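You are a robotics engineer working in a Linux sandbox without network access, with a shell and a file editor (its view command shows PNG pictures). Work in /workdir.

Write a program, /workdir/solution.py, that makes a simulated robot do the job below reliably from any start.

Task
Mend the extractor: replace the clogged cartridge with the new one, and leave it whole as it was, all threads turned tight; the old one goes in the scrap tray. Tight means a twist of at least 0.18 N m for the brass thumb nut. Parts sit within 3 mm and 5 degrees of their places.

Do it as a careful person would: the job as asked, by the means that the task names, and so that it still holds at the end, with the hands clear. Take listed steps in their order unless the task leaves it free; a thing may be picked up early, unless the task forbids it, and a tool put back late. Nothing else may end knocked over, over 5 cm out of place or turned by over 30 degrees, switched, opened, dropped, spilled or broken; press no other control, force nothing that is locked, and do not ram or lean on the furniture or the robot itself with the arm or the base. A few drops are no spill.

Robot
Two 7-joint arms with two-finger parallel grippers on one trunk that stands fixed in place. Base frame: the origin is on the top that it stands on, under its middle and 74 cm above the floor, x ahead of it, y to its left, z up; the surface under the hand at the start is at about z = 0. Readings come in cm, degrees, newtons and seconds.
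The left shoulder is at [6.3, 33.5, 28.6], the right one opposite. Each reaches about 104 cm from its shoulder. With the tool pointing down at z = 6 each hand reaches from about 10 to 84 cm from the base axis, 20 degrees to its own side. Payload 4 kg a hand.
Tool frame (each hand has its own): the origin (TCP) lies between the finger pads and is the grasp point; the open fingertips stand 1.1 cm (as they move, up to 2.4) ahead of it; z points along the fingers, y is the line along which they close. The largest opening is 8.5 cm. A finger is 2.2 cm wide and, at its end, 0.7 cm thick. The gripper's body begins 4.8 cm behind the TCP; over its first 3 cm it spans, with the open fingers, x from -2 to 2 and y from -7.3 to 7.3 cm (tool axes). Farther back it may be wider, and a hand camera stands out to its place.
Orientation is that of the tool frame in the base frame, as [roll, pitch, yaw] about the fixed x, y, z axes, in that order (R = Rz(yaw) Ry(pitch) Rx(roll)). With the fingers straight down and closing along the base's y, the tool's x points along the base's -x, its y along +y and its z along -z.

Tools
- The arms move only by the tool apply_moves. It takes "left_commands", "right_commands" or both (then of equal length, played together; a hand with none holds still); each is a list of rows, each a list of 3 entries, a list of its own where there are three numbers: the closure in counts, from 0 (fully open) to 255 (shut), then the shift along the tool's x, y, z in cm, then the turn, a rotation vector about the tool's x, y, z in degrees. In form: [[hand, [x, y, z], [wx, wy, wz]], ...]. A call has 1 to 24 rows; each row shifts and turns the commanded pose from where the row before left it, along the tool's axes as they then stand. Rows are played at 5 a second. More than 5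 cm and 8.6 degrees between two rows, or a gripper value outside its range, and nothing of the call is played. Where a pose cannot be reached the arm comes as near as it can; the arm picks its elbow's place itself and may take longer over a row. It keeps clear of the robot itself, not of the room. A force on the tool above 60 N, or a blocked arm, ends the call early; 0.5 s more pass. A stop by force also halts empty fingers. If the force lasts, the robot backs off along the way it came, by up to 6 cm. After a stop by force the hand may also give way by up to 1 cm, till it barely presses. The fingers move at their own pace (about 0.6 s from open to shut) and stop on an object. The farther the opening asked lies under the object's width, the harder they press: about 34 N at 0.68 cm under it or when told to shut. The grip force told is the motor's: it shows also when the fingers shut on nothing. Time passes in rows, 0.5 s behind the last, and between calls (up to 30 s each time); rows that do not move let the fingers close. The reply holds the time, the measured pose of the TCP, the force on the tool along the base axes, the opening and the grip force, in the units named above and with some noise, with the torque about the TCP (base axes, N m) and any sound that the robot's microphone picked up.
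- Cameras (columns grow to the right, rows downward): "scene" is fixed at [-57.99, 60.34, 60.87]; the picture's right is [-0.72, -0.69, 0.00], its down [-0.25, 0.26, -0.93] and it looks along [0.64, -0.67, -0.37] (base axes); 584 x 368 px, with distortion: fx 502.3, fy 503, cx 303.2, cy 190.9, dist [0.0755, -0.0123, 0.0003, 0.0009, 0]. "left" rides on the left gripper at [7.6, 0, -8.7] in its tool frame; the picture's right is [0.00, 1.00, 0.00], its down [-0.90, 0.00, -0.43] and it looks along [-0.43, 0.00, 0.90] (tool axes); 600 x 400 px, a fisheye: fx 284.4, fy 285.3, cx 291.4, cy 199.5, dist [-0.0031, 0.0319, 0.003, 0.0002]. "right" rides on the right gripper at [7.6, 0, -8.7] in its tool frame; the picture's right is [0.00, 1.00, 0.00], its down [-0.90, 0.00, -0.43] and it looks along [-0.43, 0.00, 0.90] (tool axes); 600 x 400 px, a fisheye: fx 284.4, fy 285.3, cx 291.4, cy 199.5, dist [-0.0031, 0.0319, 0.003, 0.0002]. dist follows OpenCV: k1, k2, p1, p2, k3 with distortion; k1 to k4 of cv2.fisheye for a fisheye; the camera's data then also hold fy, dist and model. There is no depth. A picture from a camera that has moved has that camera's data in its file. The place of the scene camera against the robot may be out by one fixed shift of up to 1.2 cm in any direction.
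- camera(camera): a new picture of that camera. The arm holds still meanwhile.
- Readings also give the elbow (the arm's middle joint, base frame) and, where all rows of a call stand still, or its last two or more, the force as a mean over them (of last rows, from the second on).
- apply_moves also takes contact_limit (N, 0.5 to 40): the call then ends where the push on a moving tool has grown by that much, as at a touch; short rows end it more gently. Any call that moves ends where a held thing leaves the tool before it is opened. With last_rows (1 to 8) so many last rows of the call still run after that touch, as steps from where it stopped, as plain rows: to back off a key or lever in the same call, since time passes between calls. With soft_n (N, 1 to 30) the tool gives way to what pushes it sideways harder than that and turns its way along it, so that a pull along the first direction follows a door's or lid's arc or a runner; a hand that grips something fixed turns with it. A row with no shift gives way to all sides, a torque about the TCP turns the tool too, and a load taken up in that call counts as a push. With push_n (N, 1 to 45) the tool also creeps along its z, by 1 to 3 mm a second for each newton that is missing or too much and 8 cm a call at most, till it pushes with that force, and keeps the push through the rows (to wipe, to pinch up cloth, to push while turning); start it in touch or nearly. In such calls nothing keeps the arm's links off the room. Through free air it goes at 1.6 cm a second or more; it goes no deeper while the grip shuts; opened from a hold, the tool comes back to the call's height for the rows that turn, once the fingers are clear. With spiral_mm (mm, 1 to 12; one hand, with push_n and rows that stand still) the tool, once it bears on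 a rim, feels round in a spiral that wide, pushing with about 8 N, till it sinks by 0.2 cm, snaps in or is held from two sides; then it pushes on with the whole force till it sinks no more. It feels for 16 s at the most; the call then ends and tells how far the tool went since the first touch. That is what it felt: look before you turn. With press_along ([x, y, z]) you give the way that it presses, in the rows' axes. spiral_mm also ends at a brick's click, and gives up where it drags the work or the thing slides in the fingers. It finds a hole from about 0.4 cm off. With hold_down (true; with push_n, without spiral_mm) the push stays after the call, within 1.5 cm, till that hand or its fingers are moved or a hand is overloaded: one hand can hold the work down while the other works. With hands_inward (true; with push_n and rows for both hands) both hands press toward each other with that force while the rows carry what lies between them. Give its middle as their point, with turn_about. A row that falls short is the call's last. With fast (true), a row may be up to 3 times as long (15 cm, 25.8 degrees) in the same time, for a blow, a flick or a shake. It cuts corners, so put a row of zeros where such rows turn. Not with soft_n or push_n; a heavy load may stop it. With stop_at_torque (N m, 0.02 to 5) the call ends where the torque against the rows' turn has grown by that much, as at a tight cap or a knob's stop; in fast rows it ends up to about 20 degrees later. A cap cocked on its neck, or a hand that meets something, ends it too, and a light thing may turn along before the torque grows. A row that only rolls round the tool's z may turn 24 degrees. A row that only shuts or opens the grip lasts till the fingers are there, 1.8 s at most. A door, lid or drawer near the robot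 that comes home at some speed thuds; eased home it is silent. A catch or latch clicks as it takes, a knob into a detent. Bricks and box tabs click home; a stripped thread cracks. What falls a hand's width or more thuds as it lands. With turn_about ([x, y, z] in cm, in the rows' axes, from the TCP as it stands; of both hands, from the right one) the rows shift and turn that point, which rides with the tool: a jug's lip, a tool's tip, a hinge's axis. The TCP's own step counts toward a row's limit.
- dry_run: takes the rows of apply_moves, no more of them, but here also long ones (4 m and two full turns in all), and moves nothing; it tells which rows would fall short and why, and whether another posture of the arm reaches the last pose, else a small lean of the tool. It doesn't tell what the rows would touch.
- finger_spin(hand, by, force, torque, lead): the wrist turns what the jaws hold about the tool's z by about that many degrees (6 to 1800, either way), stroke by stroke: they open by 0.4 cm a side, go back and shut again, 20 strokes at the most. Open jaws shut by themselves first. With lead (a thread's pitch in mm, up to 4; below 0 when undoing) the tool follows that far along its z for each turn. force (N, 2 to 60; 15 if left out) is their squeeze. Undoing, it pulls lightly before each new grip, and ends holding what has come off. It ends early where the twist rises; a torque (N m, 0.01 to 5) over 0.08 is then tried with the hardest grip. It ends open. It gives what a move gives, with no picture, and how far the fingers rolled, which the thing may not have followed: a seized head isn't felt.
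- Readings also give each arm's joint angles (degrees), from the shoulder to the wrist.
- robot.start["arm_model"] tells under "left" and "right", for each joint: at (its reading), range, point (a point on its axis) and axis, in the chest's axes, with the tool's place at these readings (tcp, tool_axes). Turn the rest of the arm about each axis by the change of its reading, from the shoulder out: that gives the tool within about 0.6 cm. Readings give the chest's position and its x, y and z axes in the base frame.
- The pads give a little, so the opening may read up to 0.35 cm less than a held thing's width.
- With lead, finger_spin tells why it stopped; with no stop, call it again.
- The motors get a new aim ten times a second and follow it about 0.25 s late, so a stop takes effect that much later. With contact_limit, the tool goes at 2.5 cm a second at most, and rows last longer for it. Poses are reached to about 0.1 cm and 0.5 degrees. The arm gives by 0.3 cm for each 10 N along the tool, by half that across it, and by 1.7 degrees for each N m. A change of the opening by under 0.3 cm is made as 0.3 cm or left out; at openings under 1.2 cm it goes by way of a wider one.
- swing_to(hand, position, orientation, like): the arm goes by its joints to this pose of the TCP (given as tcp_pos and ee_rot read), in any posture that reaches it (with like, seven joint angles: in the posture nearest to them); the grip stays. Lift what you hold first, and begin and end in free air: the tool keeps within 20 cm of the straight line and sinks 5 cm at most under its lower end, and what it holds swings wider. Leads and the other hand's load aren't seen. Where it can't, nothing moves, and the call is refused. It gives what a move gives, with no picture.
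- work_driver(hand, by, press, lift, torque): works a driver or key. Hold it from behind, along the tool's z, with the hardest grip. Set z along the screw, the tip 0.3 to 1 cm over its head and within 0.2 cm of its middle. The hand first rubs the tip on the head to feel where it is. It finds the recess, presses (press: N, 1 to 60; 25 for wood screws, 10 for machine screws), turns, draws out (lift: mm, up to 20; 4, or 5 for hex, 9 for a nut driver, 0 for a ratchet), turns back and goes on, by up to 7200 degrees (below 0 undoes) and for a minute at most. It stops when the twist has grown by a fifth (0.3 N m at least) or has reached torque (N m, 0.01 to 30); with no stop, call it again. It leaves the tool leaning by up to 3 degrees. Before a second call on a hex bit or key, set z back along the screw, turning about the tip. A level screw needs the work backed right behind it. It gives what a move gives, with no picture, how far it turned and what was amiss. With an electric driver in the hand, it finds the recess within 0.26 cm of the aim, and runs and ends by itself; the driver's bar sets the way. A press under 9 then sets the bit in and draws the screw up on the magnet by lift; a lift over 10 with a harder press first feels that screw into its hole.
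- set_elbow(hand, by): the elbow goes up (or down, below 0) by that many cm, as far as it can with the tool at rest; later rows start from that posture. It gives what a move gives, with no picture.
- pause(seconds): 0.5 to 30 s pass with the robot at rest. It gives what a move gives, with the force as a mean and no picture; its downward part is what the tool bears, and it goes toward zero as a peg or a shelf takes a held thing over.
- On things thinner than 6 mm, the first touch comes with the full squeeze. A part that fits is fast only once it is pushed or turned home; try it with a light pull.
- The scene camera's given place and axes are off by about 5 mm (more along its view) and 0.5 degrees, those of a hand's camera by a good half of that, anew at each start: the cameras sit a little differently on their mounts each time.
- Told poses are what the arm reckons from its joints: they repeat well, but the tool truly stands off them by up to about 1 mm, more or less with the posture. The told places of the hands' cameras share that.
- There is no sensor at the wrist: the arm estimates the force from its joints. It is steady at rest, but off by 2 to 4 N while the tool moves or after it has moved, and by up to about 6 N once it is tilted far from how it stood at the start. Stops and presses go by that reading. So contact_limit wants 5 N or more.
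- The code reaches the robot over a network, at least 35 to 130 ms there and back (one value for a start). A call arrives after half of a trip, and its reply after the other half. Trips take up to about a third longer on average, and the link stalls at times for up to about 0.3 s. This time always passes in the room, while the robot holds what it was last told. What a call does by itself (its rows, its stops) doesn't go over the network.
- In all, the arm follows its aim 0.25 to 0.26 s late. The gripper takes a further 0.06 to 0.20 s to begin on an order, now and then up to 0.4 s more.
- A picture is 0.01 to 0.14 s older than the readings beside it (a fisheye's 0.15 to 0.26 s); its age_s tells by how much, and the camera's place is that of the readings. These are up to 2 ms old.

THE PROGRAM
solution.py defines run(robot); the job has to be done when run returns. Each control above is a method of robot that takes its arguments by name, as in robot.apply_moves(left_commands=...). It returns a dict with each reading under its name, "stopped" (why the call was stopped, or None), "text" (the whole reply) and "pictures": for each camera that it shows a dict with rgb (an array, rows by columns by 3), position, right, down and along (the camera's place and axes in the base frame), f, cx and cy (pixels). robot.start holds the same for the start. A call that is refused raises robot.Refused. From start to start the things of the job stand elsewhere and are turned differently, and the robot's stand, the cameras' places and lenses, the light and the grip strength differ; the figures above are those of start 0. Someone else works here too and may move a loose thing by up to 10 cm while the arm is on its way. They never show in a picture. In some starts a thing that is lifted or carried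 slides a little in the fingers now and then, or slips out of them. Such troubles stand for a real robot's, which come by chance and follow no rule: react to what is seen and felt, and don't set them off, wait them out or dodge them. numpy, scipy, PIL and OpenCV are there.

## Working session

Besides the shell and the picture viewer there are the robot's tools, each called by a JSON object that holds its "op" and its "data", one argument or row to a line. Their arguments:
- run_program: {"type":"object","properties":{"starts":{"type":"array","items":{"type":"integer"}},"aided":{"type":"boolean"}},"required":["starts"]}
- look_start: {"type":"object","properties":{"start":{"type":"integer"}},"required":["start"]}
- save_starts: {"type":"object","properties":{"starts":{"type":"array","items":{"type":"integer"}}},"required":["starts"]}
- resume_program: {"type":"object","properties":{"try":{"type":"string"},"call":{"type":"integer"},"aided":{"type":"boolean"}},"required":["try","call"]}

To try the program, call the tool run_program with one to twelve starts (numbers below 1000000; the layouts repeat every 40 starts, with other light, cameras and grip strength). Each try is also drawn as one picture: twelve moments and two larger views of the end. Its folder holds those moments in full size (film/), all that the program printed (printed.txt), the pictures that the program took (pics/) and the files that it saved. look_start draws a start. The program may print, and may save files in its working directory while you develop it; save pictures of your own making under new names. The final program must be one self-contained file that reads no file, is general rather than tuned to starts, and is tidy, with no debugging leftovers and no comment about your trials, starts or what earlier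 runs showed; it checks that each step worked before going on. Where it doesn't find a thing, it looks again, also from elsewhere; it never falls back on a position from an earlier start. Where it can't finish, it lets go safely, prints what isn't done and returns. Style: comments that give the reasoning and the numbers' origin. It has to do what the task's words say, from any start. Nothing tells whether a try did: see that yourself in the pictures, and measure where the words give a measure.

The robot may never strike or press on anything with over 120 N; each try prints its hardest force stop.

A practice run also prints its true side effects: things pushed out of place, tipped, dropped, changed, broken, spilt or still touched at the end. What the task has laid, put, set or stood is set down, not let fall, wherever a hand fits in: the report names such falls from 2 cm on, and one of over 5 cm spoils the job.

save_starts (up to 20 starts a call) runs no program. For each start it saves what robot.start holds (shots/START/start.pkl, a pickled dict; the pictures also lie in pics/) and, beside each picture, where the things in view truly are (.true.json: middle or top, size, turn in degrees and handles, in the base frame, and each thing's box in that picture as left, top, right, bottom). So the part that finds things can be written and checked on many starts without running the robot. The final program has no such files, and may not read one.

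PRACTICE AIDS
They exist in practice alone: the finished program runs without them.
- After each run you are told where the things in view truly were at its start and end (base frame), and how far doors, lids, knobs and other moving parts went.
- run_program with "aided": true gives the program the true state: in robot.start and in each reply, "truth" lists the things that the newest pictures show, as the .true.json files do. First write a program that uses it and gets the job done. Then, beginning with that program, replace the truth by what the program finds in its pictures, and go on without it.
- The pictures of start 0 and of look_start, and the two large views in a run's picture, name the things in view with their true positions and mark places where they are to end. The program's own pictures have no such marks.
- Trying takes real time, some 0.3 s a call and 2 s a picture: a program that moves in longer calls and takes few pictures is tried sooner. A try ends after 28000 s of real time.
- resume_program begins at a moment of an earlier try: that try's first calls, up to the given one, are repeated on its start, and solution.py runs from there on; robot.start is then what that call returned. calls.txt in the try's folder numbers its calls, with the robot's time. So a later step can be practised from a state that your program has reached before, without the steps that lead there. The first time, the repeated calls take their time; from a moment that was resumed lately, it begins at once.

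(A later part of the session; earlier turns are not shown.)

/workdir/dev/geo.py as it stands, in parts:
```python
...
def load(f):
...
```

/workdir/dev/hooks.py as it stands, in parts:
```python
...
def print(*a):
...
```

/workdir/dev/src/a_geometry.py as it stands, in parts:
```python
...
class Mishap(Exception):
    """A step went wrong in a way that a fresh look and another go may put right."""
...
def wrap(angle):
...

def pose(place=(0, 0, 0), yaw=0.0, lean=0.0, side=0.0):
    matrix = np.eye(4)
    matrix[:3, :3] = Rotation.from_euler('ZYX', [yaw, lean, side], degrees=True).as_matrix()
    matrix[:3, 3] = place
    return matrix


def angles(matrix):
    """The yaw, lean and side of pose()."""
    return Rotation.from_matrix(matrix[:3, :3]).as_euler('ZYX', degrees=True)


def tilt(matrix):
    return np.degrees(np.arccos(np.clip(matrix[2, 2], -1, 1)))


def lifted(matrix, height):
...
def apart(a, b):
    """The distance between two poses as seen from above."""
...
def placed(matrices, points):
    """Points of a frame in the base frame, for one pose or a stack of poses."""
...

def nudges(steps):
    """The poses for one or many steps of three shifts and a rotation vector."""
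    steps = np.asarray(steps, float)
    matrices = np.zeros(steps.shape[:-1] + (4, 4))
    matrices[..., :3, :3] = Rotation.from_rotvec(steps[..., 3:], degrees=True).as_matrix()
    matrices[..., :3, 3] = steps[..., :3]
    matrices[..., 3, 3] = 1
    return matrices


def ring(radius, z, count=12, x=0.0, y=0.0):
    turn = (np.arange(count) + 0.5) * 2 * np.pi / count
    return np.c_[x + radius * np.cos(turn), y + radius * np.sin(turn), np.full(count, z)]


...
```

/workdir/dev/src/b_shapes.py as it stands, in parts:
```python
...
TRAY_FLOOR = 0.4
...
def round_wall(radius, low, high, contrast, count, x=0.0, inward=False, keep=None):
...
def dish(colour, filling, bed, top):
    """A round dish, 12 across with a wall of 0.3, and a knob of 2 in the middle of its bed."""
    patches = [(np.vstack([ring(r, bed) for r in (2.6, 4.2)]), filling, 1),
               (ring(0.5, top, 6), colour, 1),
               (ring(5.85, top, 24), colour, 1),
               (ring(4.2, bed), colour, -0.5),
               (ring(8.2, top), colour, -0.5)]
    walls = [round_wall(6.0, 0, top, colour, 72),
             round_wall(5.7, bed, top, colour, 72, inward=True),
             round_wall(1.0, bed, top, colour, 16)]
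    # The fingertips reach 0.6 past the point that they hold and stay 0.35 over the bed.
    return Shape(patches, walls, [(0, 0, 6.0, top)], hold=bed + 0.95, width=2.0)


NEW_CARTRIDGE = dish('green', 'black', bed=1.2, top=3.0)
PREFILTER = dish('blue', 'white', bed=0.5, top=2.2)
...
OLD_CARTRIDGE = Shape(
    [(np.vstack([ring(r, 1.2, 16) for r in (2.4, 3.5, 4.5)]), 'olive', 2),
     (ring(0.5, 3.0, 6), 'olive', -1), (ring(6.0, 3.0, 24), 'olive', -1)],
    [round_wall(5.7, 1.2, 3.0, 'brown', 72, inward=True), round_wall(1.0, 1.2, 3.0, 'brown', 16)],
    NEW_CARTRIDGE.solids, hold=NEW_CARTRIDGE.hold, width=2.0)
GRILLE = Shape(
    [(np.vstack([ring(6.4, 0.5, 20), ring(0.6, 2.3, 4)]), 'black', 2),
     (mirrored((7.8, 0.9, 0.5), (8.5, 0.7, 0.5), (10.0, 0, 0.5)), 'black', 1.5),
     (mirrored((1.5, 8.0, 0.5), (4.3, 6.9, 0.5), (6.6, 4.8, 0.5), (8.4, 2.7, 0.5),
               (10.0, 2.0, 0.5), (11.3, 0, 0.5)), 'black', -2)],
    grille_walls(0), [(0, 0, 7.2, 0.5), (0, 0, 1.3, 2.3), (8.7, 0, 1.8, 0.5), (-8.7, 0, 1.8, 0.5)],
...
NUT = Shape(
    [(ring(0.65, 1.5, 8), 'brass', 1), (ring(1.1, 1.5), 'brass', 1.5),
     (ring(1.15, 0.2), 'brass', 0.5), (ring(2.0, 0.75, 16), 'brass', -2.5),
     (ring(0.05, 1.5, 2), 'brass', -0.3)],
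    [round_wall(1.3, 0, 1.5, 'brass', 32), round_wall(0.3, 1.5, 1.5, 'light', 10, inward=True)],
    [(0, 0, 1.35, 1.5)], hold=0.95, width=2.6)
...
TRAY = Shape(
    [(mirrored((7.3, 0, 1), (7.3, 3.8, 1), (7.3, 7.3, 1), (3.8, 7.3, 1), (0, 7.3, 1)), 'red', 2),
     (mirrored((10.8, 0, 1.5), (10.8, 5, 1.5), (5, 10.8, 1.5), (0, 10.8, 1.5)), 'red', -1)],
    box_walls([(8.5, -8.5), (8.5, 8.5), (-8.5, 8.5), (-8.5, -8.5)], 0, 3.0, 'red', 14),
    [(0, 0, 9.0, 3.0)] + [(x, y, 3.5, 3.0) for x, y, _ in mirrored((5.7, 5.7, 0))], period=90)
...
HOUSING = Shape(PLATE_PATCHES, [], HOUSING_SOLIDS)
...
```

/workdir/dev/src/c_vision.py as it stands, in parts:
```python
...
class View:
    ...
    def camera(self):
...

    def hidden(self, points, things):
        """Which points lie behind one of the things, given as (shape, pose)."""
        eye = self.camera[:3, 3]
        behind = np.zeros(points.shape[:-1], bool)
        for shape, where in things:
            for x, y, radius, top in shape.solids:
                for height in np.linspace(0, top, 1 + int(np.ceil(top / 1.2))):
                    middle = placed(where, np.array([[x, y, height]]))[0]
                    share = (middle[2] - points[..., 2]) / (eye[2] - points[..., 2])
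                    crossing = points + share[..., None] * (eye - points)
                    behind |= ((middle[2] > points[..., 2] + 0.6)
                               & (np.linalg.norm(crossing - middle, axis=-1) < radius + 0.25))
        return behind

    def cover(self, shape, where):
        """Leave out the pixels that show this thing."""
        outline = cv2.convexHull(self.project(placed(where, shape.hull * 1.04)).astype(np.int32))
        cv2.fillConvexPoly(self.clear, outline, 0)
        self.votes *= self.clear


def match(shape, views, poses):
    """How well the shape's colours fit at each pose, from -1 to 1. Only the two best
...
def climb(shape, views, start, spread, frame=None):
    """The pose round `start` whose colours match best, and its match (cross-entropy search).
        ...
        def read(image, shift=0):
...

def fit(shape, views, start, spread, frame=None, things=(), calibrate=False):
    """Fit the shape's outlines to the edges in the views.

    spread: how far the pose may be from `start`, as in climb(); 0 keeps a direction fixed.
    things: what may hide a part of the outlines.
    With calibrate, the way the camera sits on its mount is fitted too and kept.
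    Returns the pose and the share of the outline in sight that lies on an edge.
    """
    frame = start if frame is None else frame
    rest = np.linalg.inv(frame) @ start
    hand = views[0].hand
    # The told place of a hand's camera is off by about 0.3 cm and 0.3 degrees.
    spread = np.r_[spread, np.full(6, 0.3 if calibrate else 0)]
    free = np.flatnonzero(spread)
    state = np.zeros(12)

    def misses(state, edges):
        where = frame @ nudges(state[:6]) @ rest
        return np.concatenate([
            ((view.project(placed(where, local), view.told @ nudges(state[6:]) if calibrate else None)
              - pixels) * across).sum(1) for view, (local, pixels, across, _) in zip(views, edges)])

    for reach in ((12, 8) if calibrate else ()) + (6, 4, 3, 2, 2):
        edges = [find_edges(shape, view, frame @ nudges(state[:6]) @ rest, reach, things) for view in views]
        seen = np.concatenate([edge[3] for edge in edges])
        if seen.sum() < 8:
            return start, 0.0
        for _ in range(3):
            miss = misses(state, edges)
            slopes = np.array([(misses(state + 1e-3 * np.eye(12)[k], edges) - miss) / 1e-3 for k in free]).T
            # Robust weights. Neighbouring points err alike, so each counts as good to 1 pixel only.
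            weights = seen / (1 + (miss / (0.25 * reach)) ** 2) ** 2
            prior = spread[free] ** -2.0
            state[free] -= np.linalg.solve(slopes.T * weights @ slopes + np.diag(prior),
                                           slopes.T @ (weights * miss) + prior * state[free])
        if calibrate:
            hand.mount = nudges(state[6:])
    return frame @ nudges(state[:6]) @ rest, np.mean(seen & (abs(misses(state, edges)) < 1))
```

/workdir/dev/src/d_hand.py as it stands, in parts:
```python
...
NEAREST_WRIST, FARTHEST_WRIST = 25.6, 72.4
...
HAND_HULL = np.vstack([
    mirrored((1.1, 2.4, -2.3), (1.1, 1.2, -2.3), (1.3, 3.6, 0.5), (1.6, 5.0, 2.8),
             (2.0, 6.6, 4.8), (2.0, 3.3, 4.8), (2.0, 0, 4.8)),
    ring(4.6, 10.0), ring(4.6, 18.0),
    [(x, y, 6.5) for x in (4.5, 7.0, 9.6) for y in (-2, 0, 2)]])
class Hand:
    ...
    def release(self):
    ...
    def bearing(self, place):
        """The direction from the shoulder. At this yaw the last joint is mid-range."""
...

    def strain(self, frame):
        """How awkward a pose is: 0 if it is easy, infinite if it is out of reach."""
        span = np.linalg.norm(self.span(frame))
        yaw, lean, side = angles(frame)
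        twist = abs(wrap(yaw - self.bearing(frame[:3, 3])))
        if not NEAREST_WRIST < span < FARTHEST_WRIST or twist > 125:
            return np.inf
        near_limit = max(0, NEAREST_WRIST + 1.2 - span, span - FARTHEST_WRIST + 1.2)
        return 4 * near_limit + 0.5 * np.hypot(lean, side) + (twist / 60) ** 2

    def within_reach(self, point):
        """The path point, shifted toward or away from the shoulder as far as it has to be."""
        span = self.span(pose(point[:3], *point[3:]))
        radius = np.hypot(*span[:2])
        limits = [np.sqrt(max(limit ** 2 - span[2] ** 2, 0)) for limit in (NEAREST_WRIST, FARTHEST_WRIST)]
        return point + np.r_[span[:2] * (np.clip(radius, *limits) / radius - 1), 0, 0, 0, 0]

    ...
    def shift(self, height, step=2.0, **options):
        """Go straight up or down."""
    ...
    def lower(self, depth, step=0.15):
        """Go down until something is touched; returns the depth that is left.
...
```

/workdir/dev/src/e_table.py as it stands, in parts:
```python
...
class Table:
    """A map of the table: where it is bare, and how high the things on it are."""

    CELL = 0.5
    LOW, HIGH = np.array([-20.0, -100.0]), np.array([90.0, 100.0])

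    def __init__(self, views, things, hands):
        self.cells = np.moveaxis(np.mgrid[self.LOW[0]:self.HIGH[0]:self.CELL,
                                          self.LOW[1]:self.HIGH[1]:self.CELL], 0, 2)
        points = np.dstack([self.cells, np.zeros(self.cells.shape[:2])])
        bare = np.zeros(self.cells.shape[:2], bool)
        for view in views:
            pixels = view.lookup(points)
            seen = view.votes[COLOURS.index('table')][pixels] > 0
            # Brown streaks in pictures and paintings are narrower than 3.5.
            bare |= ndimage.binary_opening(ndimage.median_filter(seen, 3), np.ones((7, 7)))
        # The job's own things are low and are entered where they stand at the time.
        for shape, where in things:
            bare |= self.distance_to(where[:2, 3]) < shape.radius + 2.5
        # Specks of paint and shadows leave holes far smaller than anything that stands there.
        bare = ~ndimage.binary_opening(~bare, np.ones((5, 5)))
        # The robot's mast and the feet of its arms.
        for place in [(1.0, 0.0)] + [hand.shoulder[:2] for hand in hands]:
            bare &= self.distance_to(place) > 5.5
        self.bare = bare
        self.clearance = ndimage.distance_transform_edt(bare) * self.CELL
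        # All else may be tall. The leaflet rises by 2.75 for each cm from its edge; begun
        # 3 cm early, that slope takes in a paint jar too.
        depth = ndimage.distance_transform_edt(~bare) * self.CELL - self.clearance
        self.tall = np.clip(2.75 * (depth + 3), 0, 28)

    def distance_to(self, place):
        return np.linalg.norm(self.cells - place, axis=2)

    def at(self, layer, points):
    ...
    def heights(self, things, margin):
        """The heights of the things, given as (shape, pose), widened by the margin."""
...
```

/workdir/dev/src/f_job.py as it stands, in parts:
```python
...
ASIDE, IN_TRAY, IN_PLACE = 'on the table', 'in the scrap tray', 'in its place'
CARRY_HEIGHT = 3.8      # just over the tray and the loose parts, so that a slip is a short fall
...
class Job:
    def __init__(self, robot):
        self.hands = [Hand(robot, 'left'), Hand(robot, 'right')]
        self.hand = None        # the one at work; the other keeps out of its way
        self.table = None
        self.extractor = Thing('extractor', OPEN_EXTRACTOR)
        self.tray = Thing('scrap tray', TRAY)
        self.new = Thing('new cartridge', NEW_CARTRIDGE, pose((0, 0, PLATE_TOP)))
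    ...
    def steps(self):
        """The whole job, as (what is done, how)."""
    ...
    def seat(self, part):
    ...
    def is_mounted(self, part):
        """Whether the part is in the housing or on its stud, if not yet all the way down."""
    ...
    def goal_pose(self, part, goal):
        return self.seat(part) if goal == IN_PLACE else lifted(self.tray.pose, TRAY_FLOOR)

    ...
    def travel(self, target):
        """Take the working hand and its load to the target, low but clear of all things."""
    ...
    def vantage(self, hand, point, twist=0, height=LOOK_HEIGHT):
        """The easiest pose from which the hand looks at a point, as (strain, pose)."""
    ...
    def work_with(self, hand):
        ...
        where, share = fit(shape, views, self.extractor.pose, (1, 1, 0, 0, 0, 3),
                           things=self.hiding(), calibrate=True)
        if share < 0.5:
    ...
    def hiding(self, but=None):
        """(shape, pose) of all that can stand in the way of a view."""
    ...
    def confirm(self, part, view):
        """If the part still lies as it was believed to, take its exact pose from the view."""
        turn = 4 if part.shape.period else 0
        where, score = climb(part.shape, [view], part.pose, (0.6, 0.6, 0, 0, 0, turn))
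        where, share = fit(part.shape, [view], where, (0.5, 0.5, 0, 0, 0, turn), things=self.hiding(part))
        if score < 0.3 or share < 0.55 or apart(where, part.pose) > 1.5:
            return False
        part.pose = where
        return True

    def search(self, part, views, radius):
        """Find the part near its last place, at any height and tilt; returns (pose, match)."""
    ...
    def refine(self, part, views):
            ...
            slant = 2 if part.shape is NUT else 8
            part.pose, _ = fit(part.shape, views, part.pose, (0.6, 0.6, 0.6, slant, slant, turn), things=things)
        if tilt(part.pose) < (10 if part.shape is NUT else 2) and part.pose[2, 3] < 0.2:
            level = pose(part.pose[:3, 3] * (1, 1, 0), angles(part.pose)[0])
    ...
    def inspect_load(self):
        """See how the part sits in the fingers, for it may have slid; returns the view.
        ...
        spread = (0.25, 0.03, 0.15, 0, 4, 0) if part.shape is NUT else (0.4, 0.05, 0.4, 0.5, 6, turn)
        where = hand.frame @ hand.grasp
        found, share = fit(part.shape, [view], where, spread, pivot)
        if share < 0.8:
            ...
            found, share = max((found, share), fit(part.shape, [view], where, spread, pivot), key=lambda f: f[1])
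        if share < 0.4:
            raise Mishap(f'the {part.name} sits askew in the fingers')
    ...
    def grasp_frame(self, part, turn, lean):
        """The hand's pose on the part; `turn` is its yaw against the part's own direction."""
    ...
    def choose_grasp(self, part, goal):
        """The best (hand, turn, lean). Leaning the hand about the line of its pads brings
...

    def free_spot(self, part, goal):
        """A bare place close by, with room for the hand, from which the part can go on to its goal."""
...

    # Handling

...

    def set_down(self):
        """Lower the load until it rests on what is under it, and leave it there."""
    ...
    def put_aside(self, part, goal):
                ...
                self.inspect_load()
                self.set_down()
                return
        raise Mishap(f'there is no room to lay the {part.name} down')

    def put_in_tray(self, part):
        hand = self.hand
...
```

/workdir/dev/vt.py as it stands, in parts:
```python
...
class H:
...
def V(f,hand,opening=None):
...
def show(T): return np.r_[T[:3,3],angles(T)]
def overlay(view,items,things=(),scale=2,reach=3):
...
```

```bash
cd /workdir; cat dev/vt.py; ls runs/016_start17/pics | tr '\n' ' '; grep -c "" runs/016_start17/calls.txt; grep -n "c255" runs/016_start17/log.txt | sed -n '1,8p;55,64p' | cut -c1-170
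```

```text
# offline helpers
import sys,glob,json,pickle,time,os; sys.path.insert(0,'dev')
exec(''.join(open(f).read() for f in sorted(glob.glob('dev/src/[abc]_*.py'))))
from mont import mont
np.set_printoptions(suppress=True,precision=2,linewidth=200)
class H:
    def __init__(s,opening=8.5): s.opening=opening; s.mount=np.eye(4)
def pic(f):
    c=json.load(open(f[:-4]+'.json')); c['rgb']=cv2.imread(f)[:,:,::-1].copy(); return c
def V(f,hand,opening=None):
    if opening is not None: hand.opening=opening
    return View(pic(f),hand)
def show(T): return np.r_[T[:3,3],angles(T)]
def overlay(view,items,things=(),scale=2,reach=3):
    im=view.rgb[:,:,::-1].astype(np.uint8).copy(); 
    im=cv2.resize(im,None,fx=scale,fy=scale,interpolation=cv2.INTER_CUBIC)
    cs,_=cv2.findContours(view.clear.astype(np.uint8),cv2.RETR_LIST,cv2.CHAIN_APPROX_NONE)
    cv2.drawContours(im,[c*scale for c in cs],-1,(255,255,0),1)
    for shape,T in items:
        if not shape.walls:
            for p in view.project(placed(T,shape.points)): cv2.circle(im,tuple(((p+.5)*scale).astype(int).tolist()),1,(255,0,255),-1)
            continue
        loc,px,ac,ok=find_edges(shape,view,T,reach,things); pr=view.project(placed(T,loc))
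        for p,q,a,o in zip(pr,px,ac,ok):
            d=((q-p)*a).sum(); P=tuple(((p+.5)*scale).astype(int).tolist())
            cv2.circle(im,P,1,(0,255,0) if o and abs(d)<1 else (0,0,255),-1)
            if o: cv2.line(im,P,tuple(((p+.5+a*d*8)*scale).astype(int).tolist()),(255,0,255),1)
    return im
000_left.json 000_left.png 000_right.json 000_right.png 000_scene.json 000_scene.png 006_left.json 006_left.png 012_right.json 012_right.png 016_left.json 016_left.png 019_left.json 019_left.png 025_right.json 025_right.png 029_right.json 029_right.png 037_right.json 037_right.png 042_right.json 042_right.png 047_right.json 047_right.png 051_right.json 051_right.png 056_right.json 056_right.png 061_right.json 061_right.png 195_right.json 195_right.png 199_right.json 199_right.png 209_right.json 209_right.png 213_right.json 213_right.png 218_right.json 218_right.png 340_right.json 340_right.png 345_right.json 345_right.png 354_right.json 354_right.png 358_right.json 358_right.png 362_right.json 362_right.png 368_right.json 368_right.png 373_right.json 373_right.png 377_right.json 377_right.png 381_right.json 381_right.png 387_right.json 387_right.png 391_right.json 391_right.png 403_right.json 403_right.png 410_right.json 410_right.png 419_right.json 419_right.png 424_right.json 424_right.png 428_right.json 428_right.png 435_right.json 435_right.png 439_right.json 439_right.png 446_right.json 446_right.png 450_right.json 450_right.png 457_right.json 457_right.png 462_right.json 462_right.png 469_right.json 469_right.png 473_right.json 473_right.png 480_right.json 480_right.png 484_right.json 484_right.png 491_right.json 491_right.png 495_right.json 495_right.png 503_right.json 503_right.png 507_right.json 507_right.png 514_right.json 514_right.png 518_right.json 518_right.png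 525_right.json 525_right.png 529_right.json 529_right.png 536_right.json 536_right.png 540_right.json 540_right.png 548_right.json 548_right.png 552_right.json 552_right.png 506
91:  57 r apply n1 c255  t71 [ 30.15 -34.44   8.94 -48.2    2.2    0.  ] F [2.4, 2.2, 1.4] Mz -0.04 w 2.65 38.8 el69 q7 -29 
92:  58 r apply n12 c255  t74 [ 30.16 -34.05   8.96  42.1    1.7    0.  ] F [-0.3, 9.6, 2.1] Mz -0.06 w 2.65 38.8 el69 q7 34 
95:  61 r apply n1 c255  t80 [ 30.09 -34.35   9.01 -47.7    2.1    0.1 ] F [-2.4, 0.4, 2.9] Mz 0.09 w 2.65 39.1 el69 q7 -29 
96:  62 r apply n12 c255  t83 [ 30.07 -34.14   9.05  42.4    2.    -0.2 ] F [1.8, 0.2, 2.6] Mz 0.01 w 2.65 38.7 el69 q7 34 
99:  65 r apply n1 c255  t88 [ 29.96 -34.19   9.11 -48.1    1.8   -0.4 ] F [-0.6, 2.4, 1.8] Mz -0.16 w 2.65 38.9 el69 q7 -31 
100:  66 r apply n12 c255  t91 [ 29.97 -34.21   9.13  42.     2.2   -0.1 ] F [-3.0, 2.8, 7.7] Mz -0.06 w 2.65 38.6 el69 q7 34 
103:  69 r apply n1 c255  t96 [ 30.08 -34.31   8.94 -47.7    2.     0.2 ] F [-0.6, 0.7, 2.5] Mz -0.02 w 2.65 38.7 el69 q7 -29 
104:  70 r apply n12 c255  t99 [ 30.07 -34.14   8.96  42.6    1.9    0.2 ] F [-0.8, 4.4, 2.8] Mz 0.06 w 2.65 39.5 el69 q7 34 
191:  157 r apply n1 c255  t268 [ 30.07 -34.32   9.51 -47.9    2.3   -0.1 ] F [-0.6, 1.1, 1.7] Mz 0.03 w 2.65 39.1 el69 q7 -32 
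192:  158 r apply n12 c255  t271 [ 30.09 -34.18   9.55  42.5    1.8    0.  ] F [-1.0, 5.1, 2.8] Mz 0.08 w 2.65 38.8 el69 q7 34 
193:  159 r apply n2 c255  t272 [ 30.05 -34.21   9.85  42.3    1.8    0.1 ] F [-0.2, 5.5, 0.3] Mz 0.03 w 2.65 38.9 el69 q7 34 
194:  160 r apply n4 c255 ['contact_limit'] t273 [ 30.08 -34.24  11.36  42.2    1.9    0.  ] F [-0.7, 1.6, 0.8] Mz -0.05 w 2.65 38.6 el70 q7 36 
195:  161 r apply n1 c255  t274 [ 30.06 -34.24  11.33  42.2    1.9    0.  ] F [-0.8, 1.6, 0.8] Mz -0.05 w 2.65 38.6 el70 q7 36 
202:  163 r apply n12 c255  t277 [ 36.04 -43.98   6.85 -20.1   -2.7   -0.2 ] F [-0.6, 2.0, 1.9] Mz -0.12 w 2.65 38.9 el67 q7 6 
203:  164 r apply n1 c255  t278 [ 35.99 -44.02   6.88 -20.    -2.4    0.1 ] F [0.0, 2.1, 2.4] Mz 0.03 w 2.65 39.1 el67 q7 7 
204:  165 r apply n1 c255  t279 [ 35.99 -44.01   6.88 -20.    -2.4    0.1 ] F [0.0, 2.2, 2.3] Mz 0.04 w 2.65 38.2 el67 q7 7 
211:  167 r apply n7 c255 ['contact_limit'] t281 [ 36.   -43.96   4.31 -20.    -2.4    0.1 ] F [0.4, 0.4, 3.1] Mz 0.13 w 2.65 38.8 el65 q7 8 
212:  168 r apply n10 c255 ['contact_limit'] t284 [ 35.91 -43.98   2.88 -20.    -2.3    0.1 ] F [0.7, 1.0, 3.8] Mz 0.12 w 2.65 38.7 el64 q7 8 
```

```bash
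cd /workdir; awk '/# bring prefilter/{f=1} f' runs/016_start17/log.txt | grep -v " apply \| set_e" | head -22 | cut -c1-190
cat >> dev/vt.py <<'EOF'
SH={'first nut':NUT,'second nut':NUT,'grille':GRILLE,'prefilter':PREFILTER,'old cartridge':OLD_CARTRIDGE,'new cartridge':NEW_CARTRIDGE,'scrap tray':TRAY}
def looks(run):
    """views of a run: dict n -> (record, file)"""
    vs=pickle.load(open(run+'/views.pkl','rb')); fs=[f for f in sorted(glob.glob(run+'/pics/*.png'),key=lambda f:int(os.path.basename(f).split('_')[0])) if not os.path.basename(f).startswith('000')]
    assert len(vs)==len(fs),(len(vs),len(fs))
    return {v['n']:dict(v,file=f) for v,f in zip(vs,fs)}
def LV(rec):
    h=H(rec['opening']); h.mount=rec['mount'].copy(); h.frame=rec['frame']; return V(rec['file'],h)
def hid(rec,but=None):
    P=rec['poses']; return [(HOUSING,P['extractor'])]+[(SH[k],P[k]) for k in SH if k!=but and k!=rec['load'] and P[k] is not None]
EOF
```

```text
# bring prefilter on the table
   = grasp right [18.1  0. ]
# locate prefilter
  376 LOOK right
    fit OPEN_EXTRACTOR sight_extractor [ 29.99 -25.13   0.   -90.12   0.     0.  ] share 1.00 moved [-0.01  0.02  0.   -0.02  0.    0.  ] 
    climb PREFILTER confirm [ 29.99 -25.13   3.4  -90.12   0.     0.  ] score 0.99
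    fit PREFILTER confirm [ 29.99 -25.19   3.4  -90.12   0.     0.  ] share 0.65 moved [-0.   -0.06  0.    0.    0.    0.  ] 
   = confirm prefilter [ 29.99 -25.19   3.4  -90.12   0.     0.  ] True TRUE [30.0, -25.0, 4.5] y-90.0 t0 ERR [-0.01 -0.19 -0.  ]
   = locate prefilter [ 29.99 -25.19   3.4  -90.12   0.     0.  ] None TRUE [30.0, -25.0, 4.5] y-90.0 t0 ERR [-0.01 -0.19 -0.  ]
   = grasp right [18.  0.]
# pick_up prefilter 18.02725329458164 0
  380 LOOK right
    fit OPEN_EXTRACTOR sight_extractor [ 29.99 -25.15   0.   -90.09   0.     0.  ] share 1.00 moved [ 0.   -0.02  0.    0.03  0.    0.  ] 
    climb PREFILTER confirm [ 29.99 -25.21   3.4  -90.09   0.     0.  ] score 0.92
    fit PREFILTER confirm [ 30.   -25.21   3.4  -90.09   0.     0.  ] share 0.49 moved [0.01 0.   0.   0.   0.   0.  ] 
   = confirm prefilter [ 29.99 -25.21   3.4  -90.09   0.     0.  ] False TRUE [30.0, -25.0, 4.5] y-90.0 t0 ERR [-0.01 -0.21 -0.  ]
>>> the prefilter is no longer where it was
# let_go
   = grasp right [18.  0.]
# locate prefilter
  387 LOOK right
    fit OPEN_EXTRACTOR sight_extractor [ 29.99 -25.16   0.   -90.11   0.     0.  ] share 1.00 moved [ 0.   -0.    0.   -0.02  0.    0.  ] 
```

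```bash
cd /workdir; cat > dev/t3.py <<'EOF'
exec(open('dev/vt.py').read())
L=looks('runs/016_start17')
ims=[]
for n in (376,380):
    r=L[n]; v=LV(r); ims.append(overlay(v,[(PREFILTER,r['poses']['prefilter'])],hid(r,'prefilter'))[100:700,250:950])
cv2.imwrite('dev/m1.png',np.hstack(ims))
EOF
python3 dev/t3.py
```

```text
(no output)
```

View /workdir/dev/m1.png

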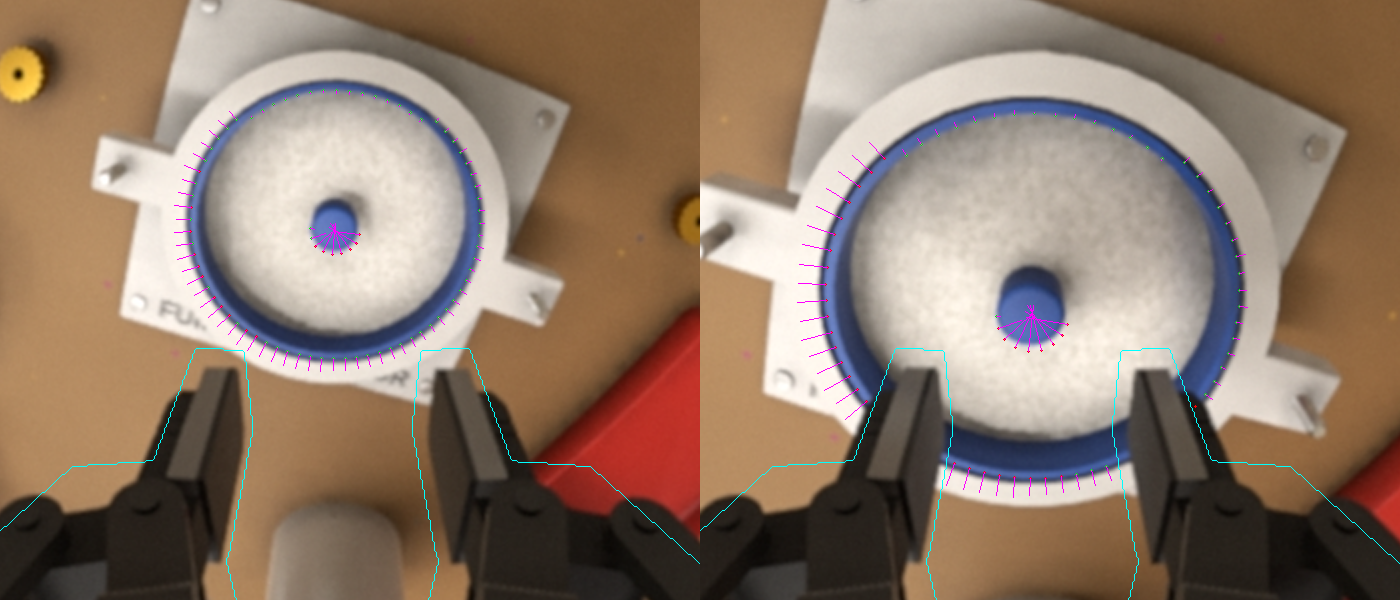

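```bash
cd /workdir; python3 - <<'EOF'
def sub(p,*pairs):
    s=open(p).read()
    for a,b in pairs:
        assert s.count(a)==1,(p,a,s.count(a))
        s=s.replace(a,b)
    open(p,'w').write(s)
def between(p,a,b,new):
    s=open(p).read(); i=s.index(a); j=s.index(b,i+1); open(p,'w').write(s[:i]+new+s[j:])
open('dev/ed.py','w').write('''def sub(p,*pairs):
    p='dev/src/'+p; s=open(p).read()
    for a,b in pairs:
        assert s.count(a)==1,(p,a,s.count(a))
        s=s.replace(a,b)
    open(p,'w').write(s)
def between(p,a,b,new):
    p='dev/src/'+p; s=open(p).read(); i=s.index(a); j=s.index(b,i+1); open(p,'w').write(s[:i]+new+s[j:])
A,B,C,D,E,F='a_geometry.py b_shapes.py c_vision.py d_hand.py e_table.py f_job.py'.split()
''')
exec(open('dev/ed.py').read())
between(A,'def pose(','def tilt(','''def pose(place=(0, 0, 0), yaw=0.0, lean=0.0, side=0.0):
    """One pose, or a stack of them if the arguments are stacks."""
    turn = np.stack(np.broadcast_arrays(yaw, lean, side), axis=-1)
    matrix = np.zeros(np.broadcast_shapes(np.shape(place), turn.shape)[:-1] + (4, 4))
    matrix[..., :3, :3] = Rotation.from_euler('ZYX', turn, degrees=True).as_matrix()
    matrix[..., :3, 3] = place
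    matrix[..., 3, 3] = 1
    return matrix


def angles(matrix):
    """The yaw, lean and side of pose()."""
    return Rotation.from_matrix(matrix[..., :3, :3]).as_euler('ZYX', degrees=True).T


''')
between(A,'def nudges(','def ring(','''def nudges(steps):
    """The poses for one or many steps of three shifts and a rotation vector."""
    matrices = pose(steps[..., :3])
    matrices[..., :3, :3] = Rotation.from_rotvec(steps[..., 3:], degrees=True).as_matrix()
    return matrices


''')
sub(B,("round_wall(1.0, bed, top, colour, 16)","round_wall(0.9, bed, top, colour, 16)"),
 ("round_wall(1.0, 1.2, 3.0, 'brown', 16)","round_wall(0.9, 1.2, 3.0, 'brown', 16)"),
 ("a knob of 2 in","a knob of 1.8 in"))
between(C,'    def hidden(','    def cover(','''    def hidden(self, points, things):
        """Which points lie behind one of the things, given as (shape, pose). A point well
        inside a thing lies in its hollow and shows unless the rim is in the way."""
        eye = self.camera[:3, 3]
        behind = np.zeros(len(points), bool)
        for shape, where in things:
            for x, y, radius, top in shape.solids:
                axis = placed(where, np.linspace((x, y, 0), (x, y, top), 1 + int(np.ceil(top / 1.2))))
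                inside = ((np.linalg.norm((points - axis[0])[:, :2], axis=1) < radius - 0.9)
                          & (points[:, 2] > axis[0, 2] - 0.3))
                for middle in axis:
                    share = (middle[2] - points[:, 2]) / (eye[2] - points[:, 2])
                    miss = np.linalg.norm(points + share[:, None] * (eye - points) - middle, axis=1)
                    behind |= ((middle[2] > points[:, 2] + 0.6)
                               & np.where(inside, miss > radius - 1.2, miss < radius + 0.25))
        return behind

''')
sub(C,("for reach in ((12, 8) if calibrate else ()) + (6, 4, 3, 2, 2):","for reach in ((12, 8) if wide else ()) + (6, 4, 3, 3):"),
 ("things=(), calibrate=False):","things=(), wide=False, calibrate=False):"),
 ("    With calibrate, the way","    wide:   begin with edges up to 12 pixels away instead of 6.\n    With calibrate, the way"),
 ("(miss / (0.25 * reach))","(miss / (0.33 * reach))"),
 ("abs(misses(state, edges)) < 1))\n","""abs(misses(state, edges)) < 1.5))


def track(shape, views, start, spread, frame=None, things=()):
    \"\"\"As fit(), for a thing that is probably still at `start` but may have shifted a little.\"\"\"
    best = fit(shape, views, start, spread, frame, things)
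    if best[1] < 0.85:
        rough, _ = climb(shape, views, start, np.multiply(spread, 1.5), frame)
        best = max([best] + [fit(shape, views, rough, spread, frame, things, wide) for wide in (False, True)],
                   key=lambda result: result[1])
    return best
"""))
between(D,'    def strain(','    def within_reach(','''    def strain(self, frames):
        """How awkward a pose, or each of a stack, is: 0 if easy, infinite if out of reach."""
        span = np.linalg.norm(self.span(frames), axis=-1)
        beyond = np.maximum(NEAREST_WRIST - span, span - FARTHEST_WRIST)
        yaw, lean, side = angles(frames)
        twist = abs(wrap(yaw - self.bearing(frames[..., :3, 3])))
        strain = 4 * np.maximum(beyond + 1.2, 0) + 0.5 * np.hypot(lean, side) + (twist / 60) ** 2
        return strain + np.where((beyond < 0) & (twist < 125), 0, np.inf)

''')
between(E,"        # The robot's mast","    def distance_to(",'''        # The robot's mast and the feet of its arms. Behind them the floor looks like the table.
        for place in [(1.0, 0.0)] + [hand.shoulder[:2] for hand in hands]:
            bare &= self.distance_to(place) > 5.5
        self.bare = bare & (self.cells[..., 0] > -3)
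        self.clearance = self.room(self.bare)
        # All else may be tall. The leaflet rises by 2.75 for each cm from its edge; begun
        # 3 cm early, that slope takes in a paint jar too.
        self.tall = np.clip(2.75 * (self.room(~self.bare) - self.clearance + 3), 0, 28)

    def room(self, free):
        """For each cell, the distance to the nearest one that isn't free."""
        return ndimage.distance_transform_edt(free) * self.CELL

''')
sub(E,("LOW, HIGH = np.array([-20.0, -100.0])","LOW, HIGH = np.array([-10.0, -100.0])"))
sub(F,("things=self.hiding(), calibrate=True)","things=self.hiding(), wide=True, calibrate=True)"),
 ("        self.table = None\n","        self.table = None\n        self.blocked = []       # (shape, pose) where a part found no table to rest on\n"))
between(F,'        turn = 4 if part.shape.period else 0\n        where, score = climb','    def search(','''        turn = 4 if part.shape.period else 0
        where, share = track(part.shape, [view], part.pose, (0.5, 0.5, 0, 0, 0, turn), things=self.hiding(part))
        if share < 0.6 or match(part.shape, [view], where[None])[0] < 0.3 or apart(where, part.pose) > 1.5:
            return False
        part.pose = where
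        return True

''')
between(F,'        where = hand.frame @ hand.grasp\n        found, share = fit','        if share < 0.4:','''        found, share = track(part.shape, [view], hand.frame @ hand.grasp, spread, pivot)
''')
sub(F,("(0.6, 0.6, 0.6, slant, slant, turn), things=things)","(0.6, 0.6, 0.6, slant, slant, turn),\n                               things=things, wide=part.shape is not NUT)"))
between(F,'    def free_spot(','    # Handling','''    def parking(self, part, goal, hand, grasp, reserved=()):
        """The hand's pose that lays the part on a bare spot close by, from where it can go on
        to its goal. It lies as level as the hand can make it; a nut that was found on its
        rim is tipped by 45 degrees, for from 29 on it falls over onto its face."""
        table = self.table
        axis = grasp[:3, 2] * (np.sign(grasp[0, 2]) if tilt(grasp) > 60 else 1)
        lean = np.clip(-np.degrees(np.arctan2(axis[0], axis[2])), -45, 30)
        height = -placed(pose(lean=lean) @ grasp, part.shape.hull)[:, 2].min()
        spots = table.cells[::3, ::3][table.clearance[::3, ::3] > 8]
        spots, twists = np.repeat(spots, 5, axis=0), np.tile([-60, -30, 0, 30, 60], len(spots))
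        frames = pose(np.c_[spots, np.full(len(spots), height)], hand.bearing(spots) + twists, lean)

        things = self.things(but=part) + self.blocked + list(reserved)
        solids = np.array(part.shape.solids)
        middles = placed(frames @ grasp, solids[:, :3] * (1, 1, 0))
        gap = (table.at(table.room(table.heights(things, 0) == 0), middles) - solids[:, 2]).min(1)
        margin = (table.at(table.clearance, middles) - solids[:, 2]).min(1)
        points = placed(frames, HAND_HULL)
        headroom = (points[..., 2] - table.at(np.maximum(table.heights(things, 2), table.tall), points)).min(1)

        def awkward(hand):      # an upright hand works and looks best 30 to 62 from its shoulder
            return np.maximum(abs(np.linalg.norm(spots - hand.shoulder[:2], axis=1) - 46) - 16, 0)

        onward = self.goal_pose(part, goal)[:3, 3]
        takers = [other for other in self.hands if goal != ASIDE and self.vantage(other, onward, 0, 4)[0] < 9]
        cost = (np.linalg.norm(spots - (hand.frame if hand.load else part.pose)[:2, 3], axis=1)
                + 3 * np.maximum(hand.strain(frames), hand.strain(lifted(frames, CARRY_HEIGHT)))
                + 3 * awkward(hand) + 5 * np.min([awkward(taker) for taker in takers or [hand]], axis=0)
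                + 5 * np.maximum(4 - gap, 0) + 3 * np.maximum(7 - margin, 0))
        cost[(gap < 0.8) | (margin < 1.5) | (headroom < 0)] = np.inf
        if np.isinf(cost.min()):
            raise Mishap(f'there is no room to lay the {part.name} down')
        return frames[cost.argmin()]

''')
between(F,'    def set_down(','    def put_in_tray(','''    def set_down(self, floor):
        """Lower the load until it is felt to rest at this height, and leave it there."""
        hand, part = self.hand, self.hand.load

        def gap():
            return placed(hand.frame @ hand.grasp, part.shape.hull)[:, 2].min() - floor

        if hand.lower(gap() - 0.8, 0.4) < 0.3:
            hand.lower(gap() + 0.8)
        where = hand.frame @ hand.grasp
        if abs(gap()) > 0.5:
            self.blocked.append((part.shape, pose(where[:3, 3] * (1, 1, 0))))
            raise Mishap(f'the {part.name} finds nothing level to rest on')
        part.sure = tilt(where) < 10
        part.pose = pose(np.r_[where[:2, 3], floor], angles(where)[0]) if part.sure else where
        hand.release()
        hand.shift(3, 1)

    def put_aside(self, part, goal):
        hand = self.hand
        # Room is scarce, so the nuts keep off the spots that the big parts are going to need.
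        reserved = []
        for big in (self.grille, self.prefilter):
            if part.shape is NUT and self.is_mounted(big):
                taker, turn, lean = self.choose_grasp(big, ASIDE)
                grasp = np.linalg.inv(self.grasp_frame(big, turn, lean)) @ big.pose
                reserved.append((big.shape, self.parking(big, ASIDE, taker, grasp, reserved) @ grasp))
        self.travel(lifted(self.parking(part, goal, hand, hand.grasp, reserved), CARRY_HEIGHT))
        self.inspect_load()
        self.set_down(0)

''')
sub(F,("                self.set_down()\n","                self.set_down(TRAY_FLOOR)\n"),
 ("(hand.frame if hand.load else part.pose)","(hand.frame if hand.load is part else part.pose)"),
 ("return self.seat(part) if goal == IN_PLACE else lifted(self.tray.pose, TRAY_FLOOR)","return lifted(self.tray.pose, TRAY_FLOOR) if goal == IN_TRAY else self.seat(part)"))
EOF
dev/build.sh dev/hooks.py
cat > dev/t3.py <<'EOF'
exec(open('dev/vt.py').read())
L=looks('runs/016_start17')
for n,name in ((317,'grille'),(323,'grille'),(335,'grille'),(376,'prefilter'),(380,'prefilter')):
    r=L[n]; v=LV(r); T=r['poses'][name]; sh=SH[name]
    t=time.time(); T2,q=track(sh,[v],T,(.5,.5,0,0,0,4 if sh.period else 0),things=hid(r,name)); print(n,show(T2),q,time.time()-t)
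    for d in (0.5,1.0):
        T3,q=track(sh,[v],pose((d,-d*.5,0))@T,(.5,.5,0,0,0,4 if sh.period else 0),things=hid(r,name)); print('   ',show(T3),q)
EOF
python3 dev/t3.py
```

```text
1520 solution.py
317 [ 29.97 -25.17   5.7  -90.16   0.     0.  ] 0.98989898989899 0.1934831142425537
    [ 29.97 -25.17   5.7  -90.16   0.     0.  ] 0.98989898989899
    [ 29.97 -25.17   5.7  -90.16   0.     0.  ] 0.98989898989899
323 [ 30.   -25.16   5.7  -90.19   0.     0.  ] 0.9658119658119658 0.17426538467407227
    [ 30.   -25.16   5.7  -90.19   0.     0.  ] 0.9658119658119658
    [ 30.   -25.16   5.7  -90.19   0.     0.  ] 0.9658119658119658
335 [ 29.98 -25.15   5.68  89.84   0.01   0.16] 1.0 0.2007434368133545
    [ 29.98 -25.15   5.68  89.84   0.01   0.16] 1.0
    [ 29.98 -25.15   5.69  89.84   0.01   0.16] 1.0
376 [ 29.95 -25.17   3.4  -90.09   0.     0.  ] 0.9319727891156463 0.09340763092041016
    [ 29.95 -25.17   3.4  -90.09   0.     0.  ] 0.9319727891156463
    [ 29.96 -25.18   3.4  -90.09   0.     0.  ] 0.9319727891156463
380 [ 30.   -25.18   3.4  -90.12   0.     0.  ] 0.8333333333333334 0.3220407962799072
    [ 30.   -25.18   3.4  -90.12   0.     0.  ] 0.8333333333333334
    [ 30.   -25.18   3.4  -90.12   0.     0.  ] 0.8333333333333334
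```

{"op": "run_program", "data": {
  "starts": [17,4],
  "aided": true
}}

```text
start 17: the program ran to its end; ended at 1320 s after 1017 calls; force stops 0; side effects: none; picture: runs/017_start17/film.png
truly, at the start (base frame, cm): new cartridge middle [18.0, 0.0, 1.5], turned 26.0 degrees; blue prefilter middle [30.0, -25.0, 4.5], turned -90.0 degrees; black grille middle [30.0, -25.0, 6.9], turned -90.0 degrees; brass thumb nut middle [30.0, -15.8, 7.0], turned -90.0 degrees; brass thumb nut middle [30.0, -34.2, 7.0], turned -90.0 degrees; scrap tray top [21.2, -52.7, 0.4], turned -109.0 degrees; blue paint jar middle [68.0, -56.0, 5.1], turned -106.0 degrees; red paint jar middle [50.0, 11.0, 5.1], turned -74.0 degrees; leaflet middle [61.1, -24.3, 13.3], turned -85.0 degrees; scrap tray middle [21.2, -52.7, 1.5], turned -109.0 degrees; green paint jar middle [38.0, -85.0, 5.1], turned -79.0 degrees; dried pour middle [59.0, -77.0, 0.9], turned -93.0 degrees; orange paint jar middle [68.0, 8.0, 5.1], turned -110.0 degrees
truly, at the end (base frame, cm): new cartridge middle [30.0, -25.0, 1.9], turned 29.0 degrees; blue prefilter middle [30.1, -25.1, 4.5], turned -94.0 degrees; black grille middle [30.0, -25.1, 6.9], turned -90.0 degrees; brass thumb nut middle [26.4, -10.1, 0.8], turned -169.0 degrees; brass thumb nut middle [27.6, -76.2, 0.8], turned 94.0 degrees; clogged cartridge middle [20.1, -52.4, 1.9], turned -162.0 degrees; scrap tray top [21.2, -52.7, 0.4], turned -109.0 degrees; purple paint jar middle [40.0, 36.0, 5.1], turned -100.0 degrees; blue paint jar middle [24.0, 37.0, 5.1], turned -102.0 degrees; leaflet middle [61.1, -24.3, 13.3], turned -85.0 degrees; red paint jar middle [50.0, 11.0, 5.1], turned -74.0 degrees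; scrap tray middle [21.2, -52.7, 1.5], turned -109.0 degrees; dried pour middle [63.0, 30.0, 0.9], turned -95.0 degrees
[170] the first nut finds nothing level to rest on
[178] the first nut finds nothing level to rest on
[186] searching for the first nut
[399] the old cartridge is no longer where it was
[406] searching for the old cartridge
[419] the old cartridge is no longer where it was
[426] searching for the old cartridge
[439] the old cartridge is no longer where it was
[629] the first nut finds nothing level to rest on
[637] the first nut finds nothing level to rest on
[645] searching for the first nut
[674] the first nut has slid too far in the fingers
[760] the first nut slipped out of the fingers
[767] searching for the first nut
[816] the first nut slipped out of the fingers
[823] searching for the first nut
[854] the first nut finds nothing level to rest on
[862] the first nut finds nothing level to rest on
[870] searching for the first nut
[928] the first nut slipped out of the fingers
[935] searching for the first nut
[963] the first nut finds nothing level to rest on
[971] the first nut finds nothing level to rest on
[979] searching for the first nut
[1014] Stopped: the first nut can't be put in its place. Not done: put the first nut in its place; put the second nut
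cpu 50

start 4: the program ran to its end; ended at 1085 s after 789 calls; force stops 0; side effects: none; picture: runs/017_start4/film.png
truly, at the start (base frame, cm): new cartridge middle [28.6, 51.6, 1.5], turned -150.0 degrees; blue prefilter middle [30.0, 15.0, 4.5], turned -90.0 degrees; black grille middle [30.0, 15.0, 6.9], turned -90.0 degrees; brass thumb nut middle [30.0, 24.2, 7.0], turned -90.0 degrees; brass thumb nut middle [30.0, 5.8, 7.0], turned -90.0 degrees; scrap tray top [27.0, -20.9, 0.4], turned -100.0 degrees; leaflet middle [52.3, 13.7, 13.3], turned -88.0 degrees; red paint jar middle [50.0, 51.0, 5.1], turned -74.0 degrees; orange paint jar middle [68.0, 48.0, 5.1], turned -110.0 degrees; purple paint jar middle [40.0, 76.0, 5.1], turned -100.0 degrees; blue paint jar middle [68.0, -16.0, 5.1], turned -106.0 degrees; dried pour middle [63.0, 70.0, 0.9], turned -95.0 degrees
truly, at the end (base frame, cm): black grille middle [30.0, 15.0, 6.9], turned -90.0 degrees; brass thumb nut middle [38.7, 41.1, 0.8], turned -98.0 degrees; brass thumb nut middle [37.5, -8.1, 0.8], turned -146.0 degrees; clogged cartridge middle [27.2, -20.6, 1.9], turned -122.0 degrees; scrap tray top [27.0, -20.9, 0.4], turned -100.0 degrees; yellow paint jar middle [23.0, -47.0, 5.1], turned -85.0 degrees; green paint jar middle [38.0, -45.0, 5.1], turned -79.0 degrees; leaflet middle [52.3, 13.7, 13.3], turned -88.0 degrees; red paint jar middle [50.0, 51.0, 5.1], turned -74.0 degrees
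[171] the first nut finds nothing level to rest on
[179] the first nut finds nothing level to rest on
[187] searching for the first nut
[227] searching for the first nut
[244] searching for the first nut
[262] the fingers missed the first nut
[270] searching for the first nut
[650] the first nut is no longer where it was
[662] the first nut is no longer where it was
[674] the first nut is no longer where it was
[686] the first nut is no longer where it was
[698] the first nut is no longer where it was
[710] the first nut is no longer where it was
[722] the first nut is no longer where it was
[734] the first nut is no longer where it was
[746] the first nut is no longer where it was
[758] the first nut is no longer where it was
[770] the first nut is no longer where it was
[782] the first nut is no longer where it was
[785] Stopped: the first nut can't be put in its place. Not done: put the first nut in its place; put the second nut
cpu 32
```

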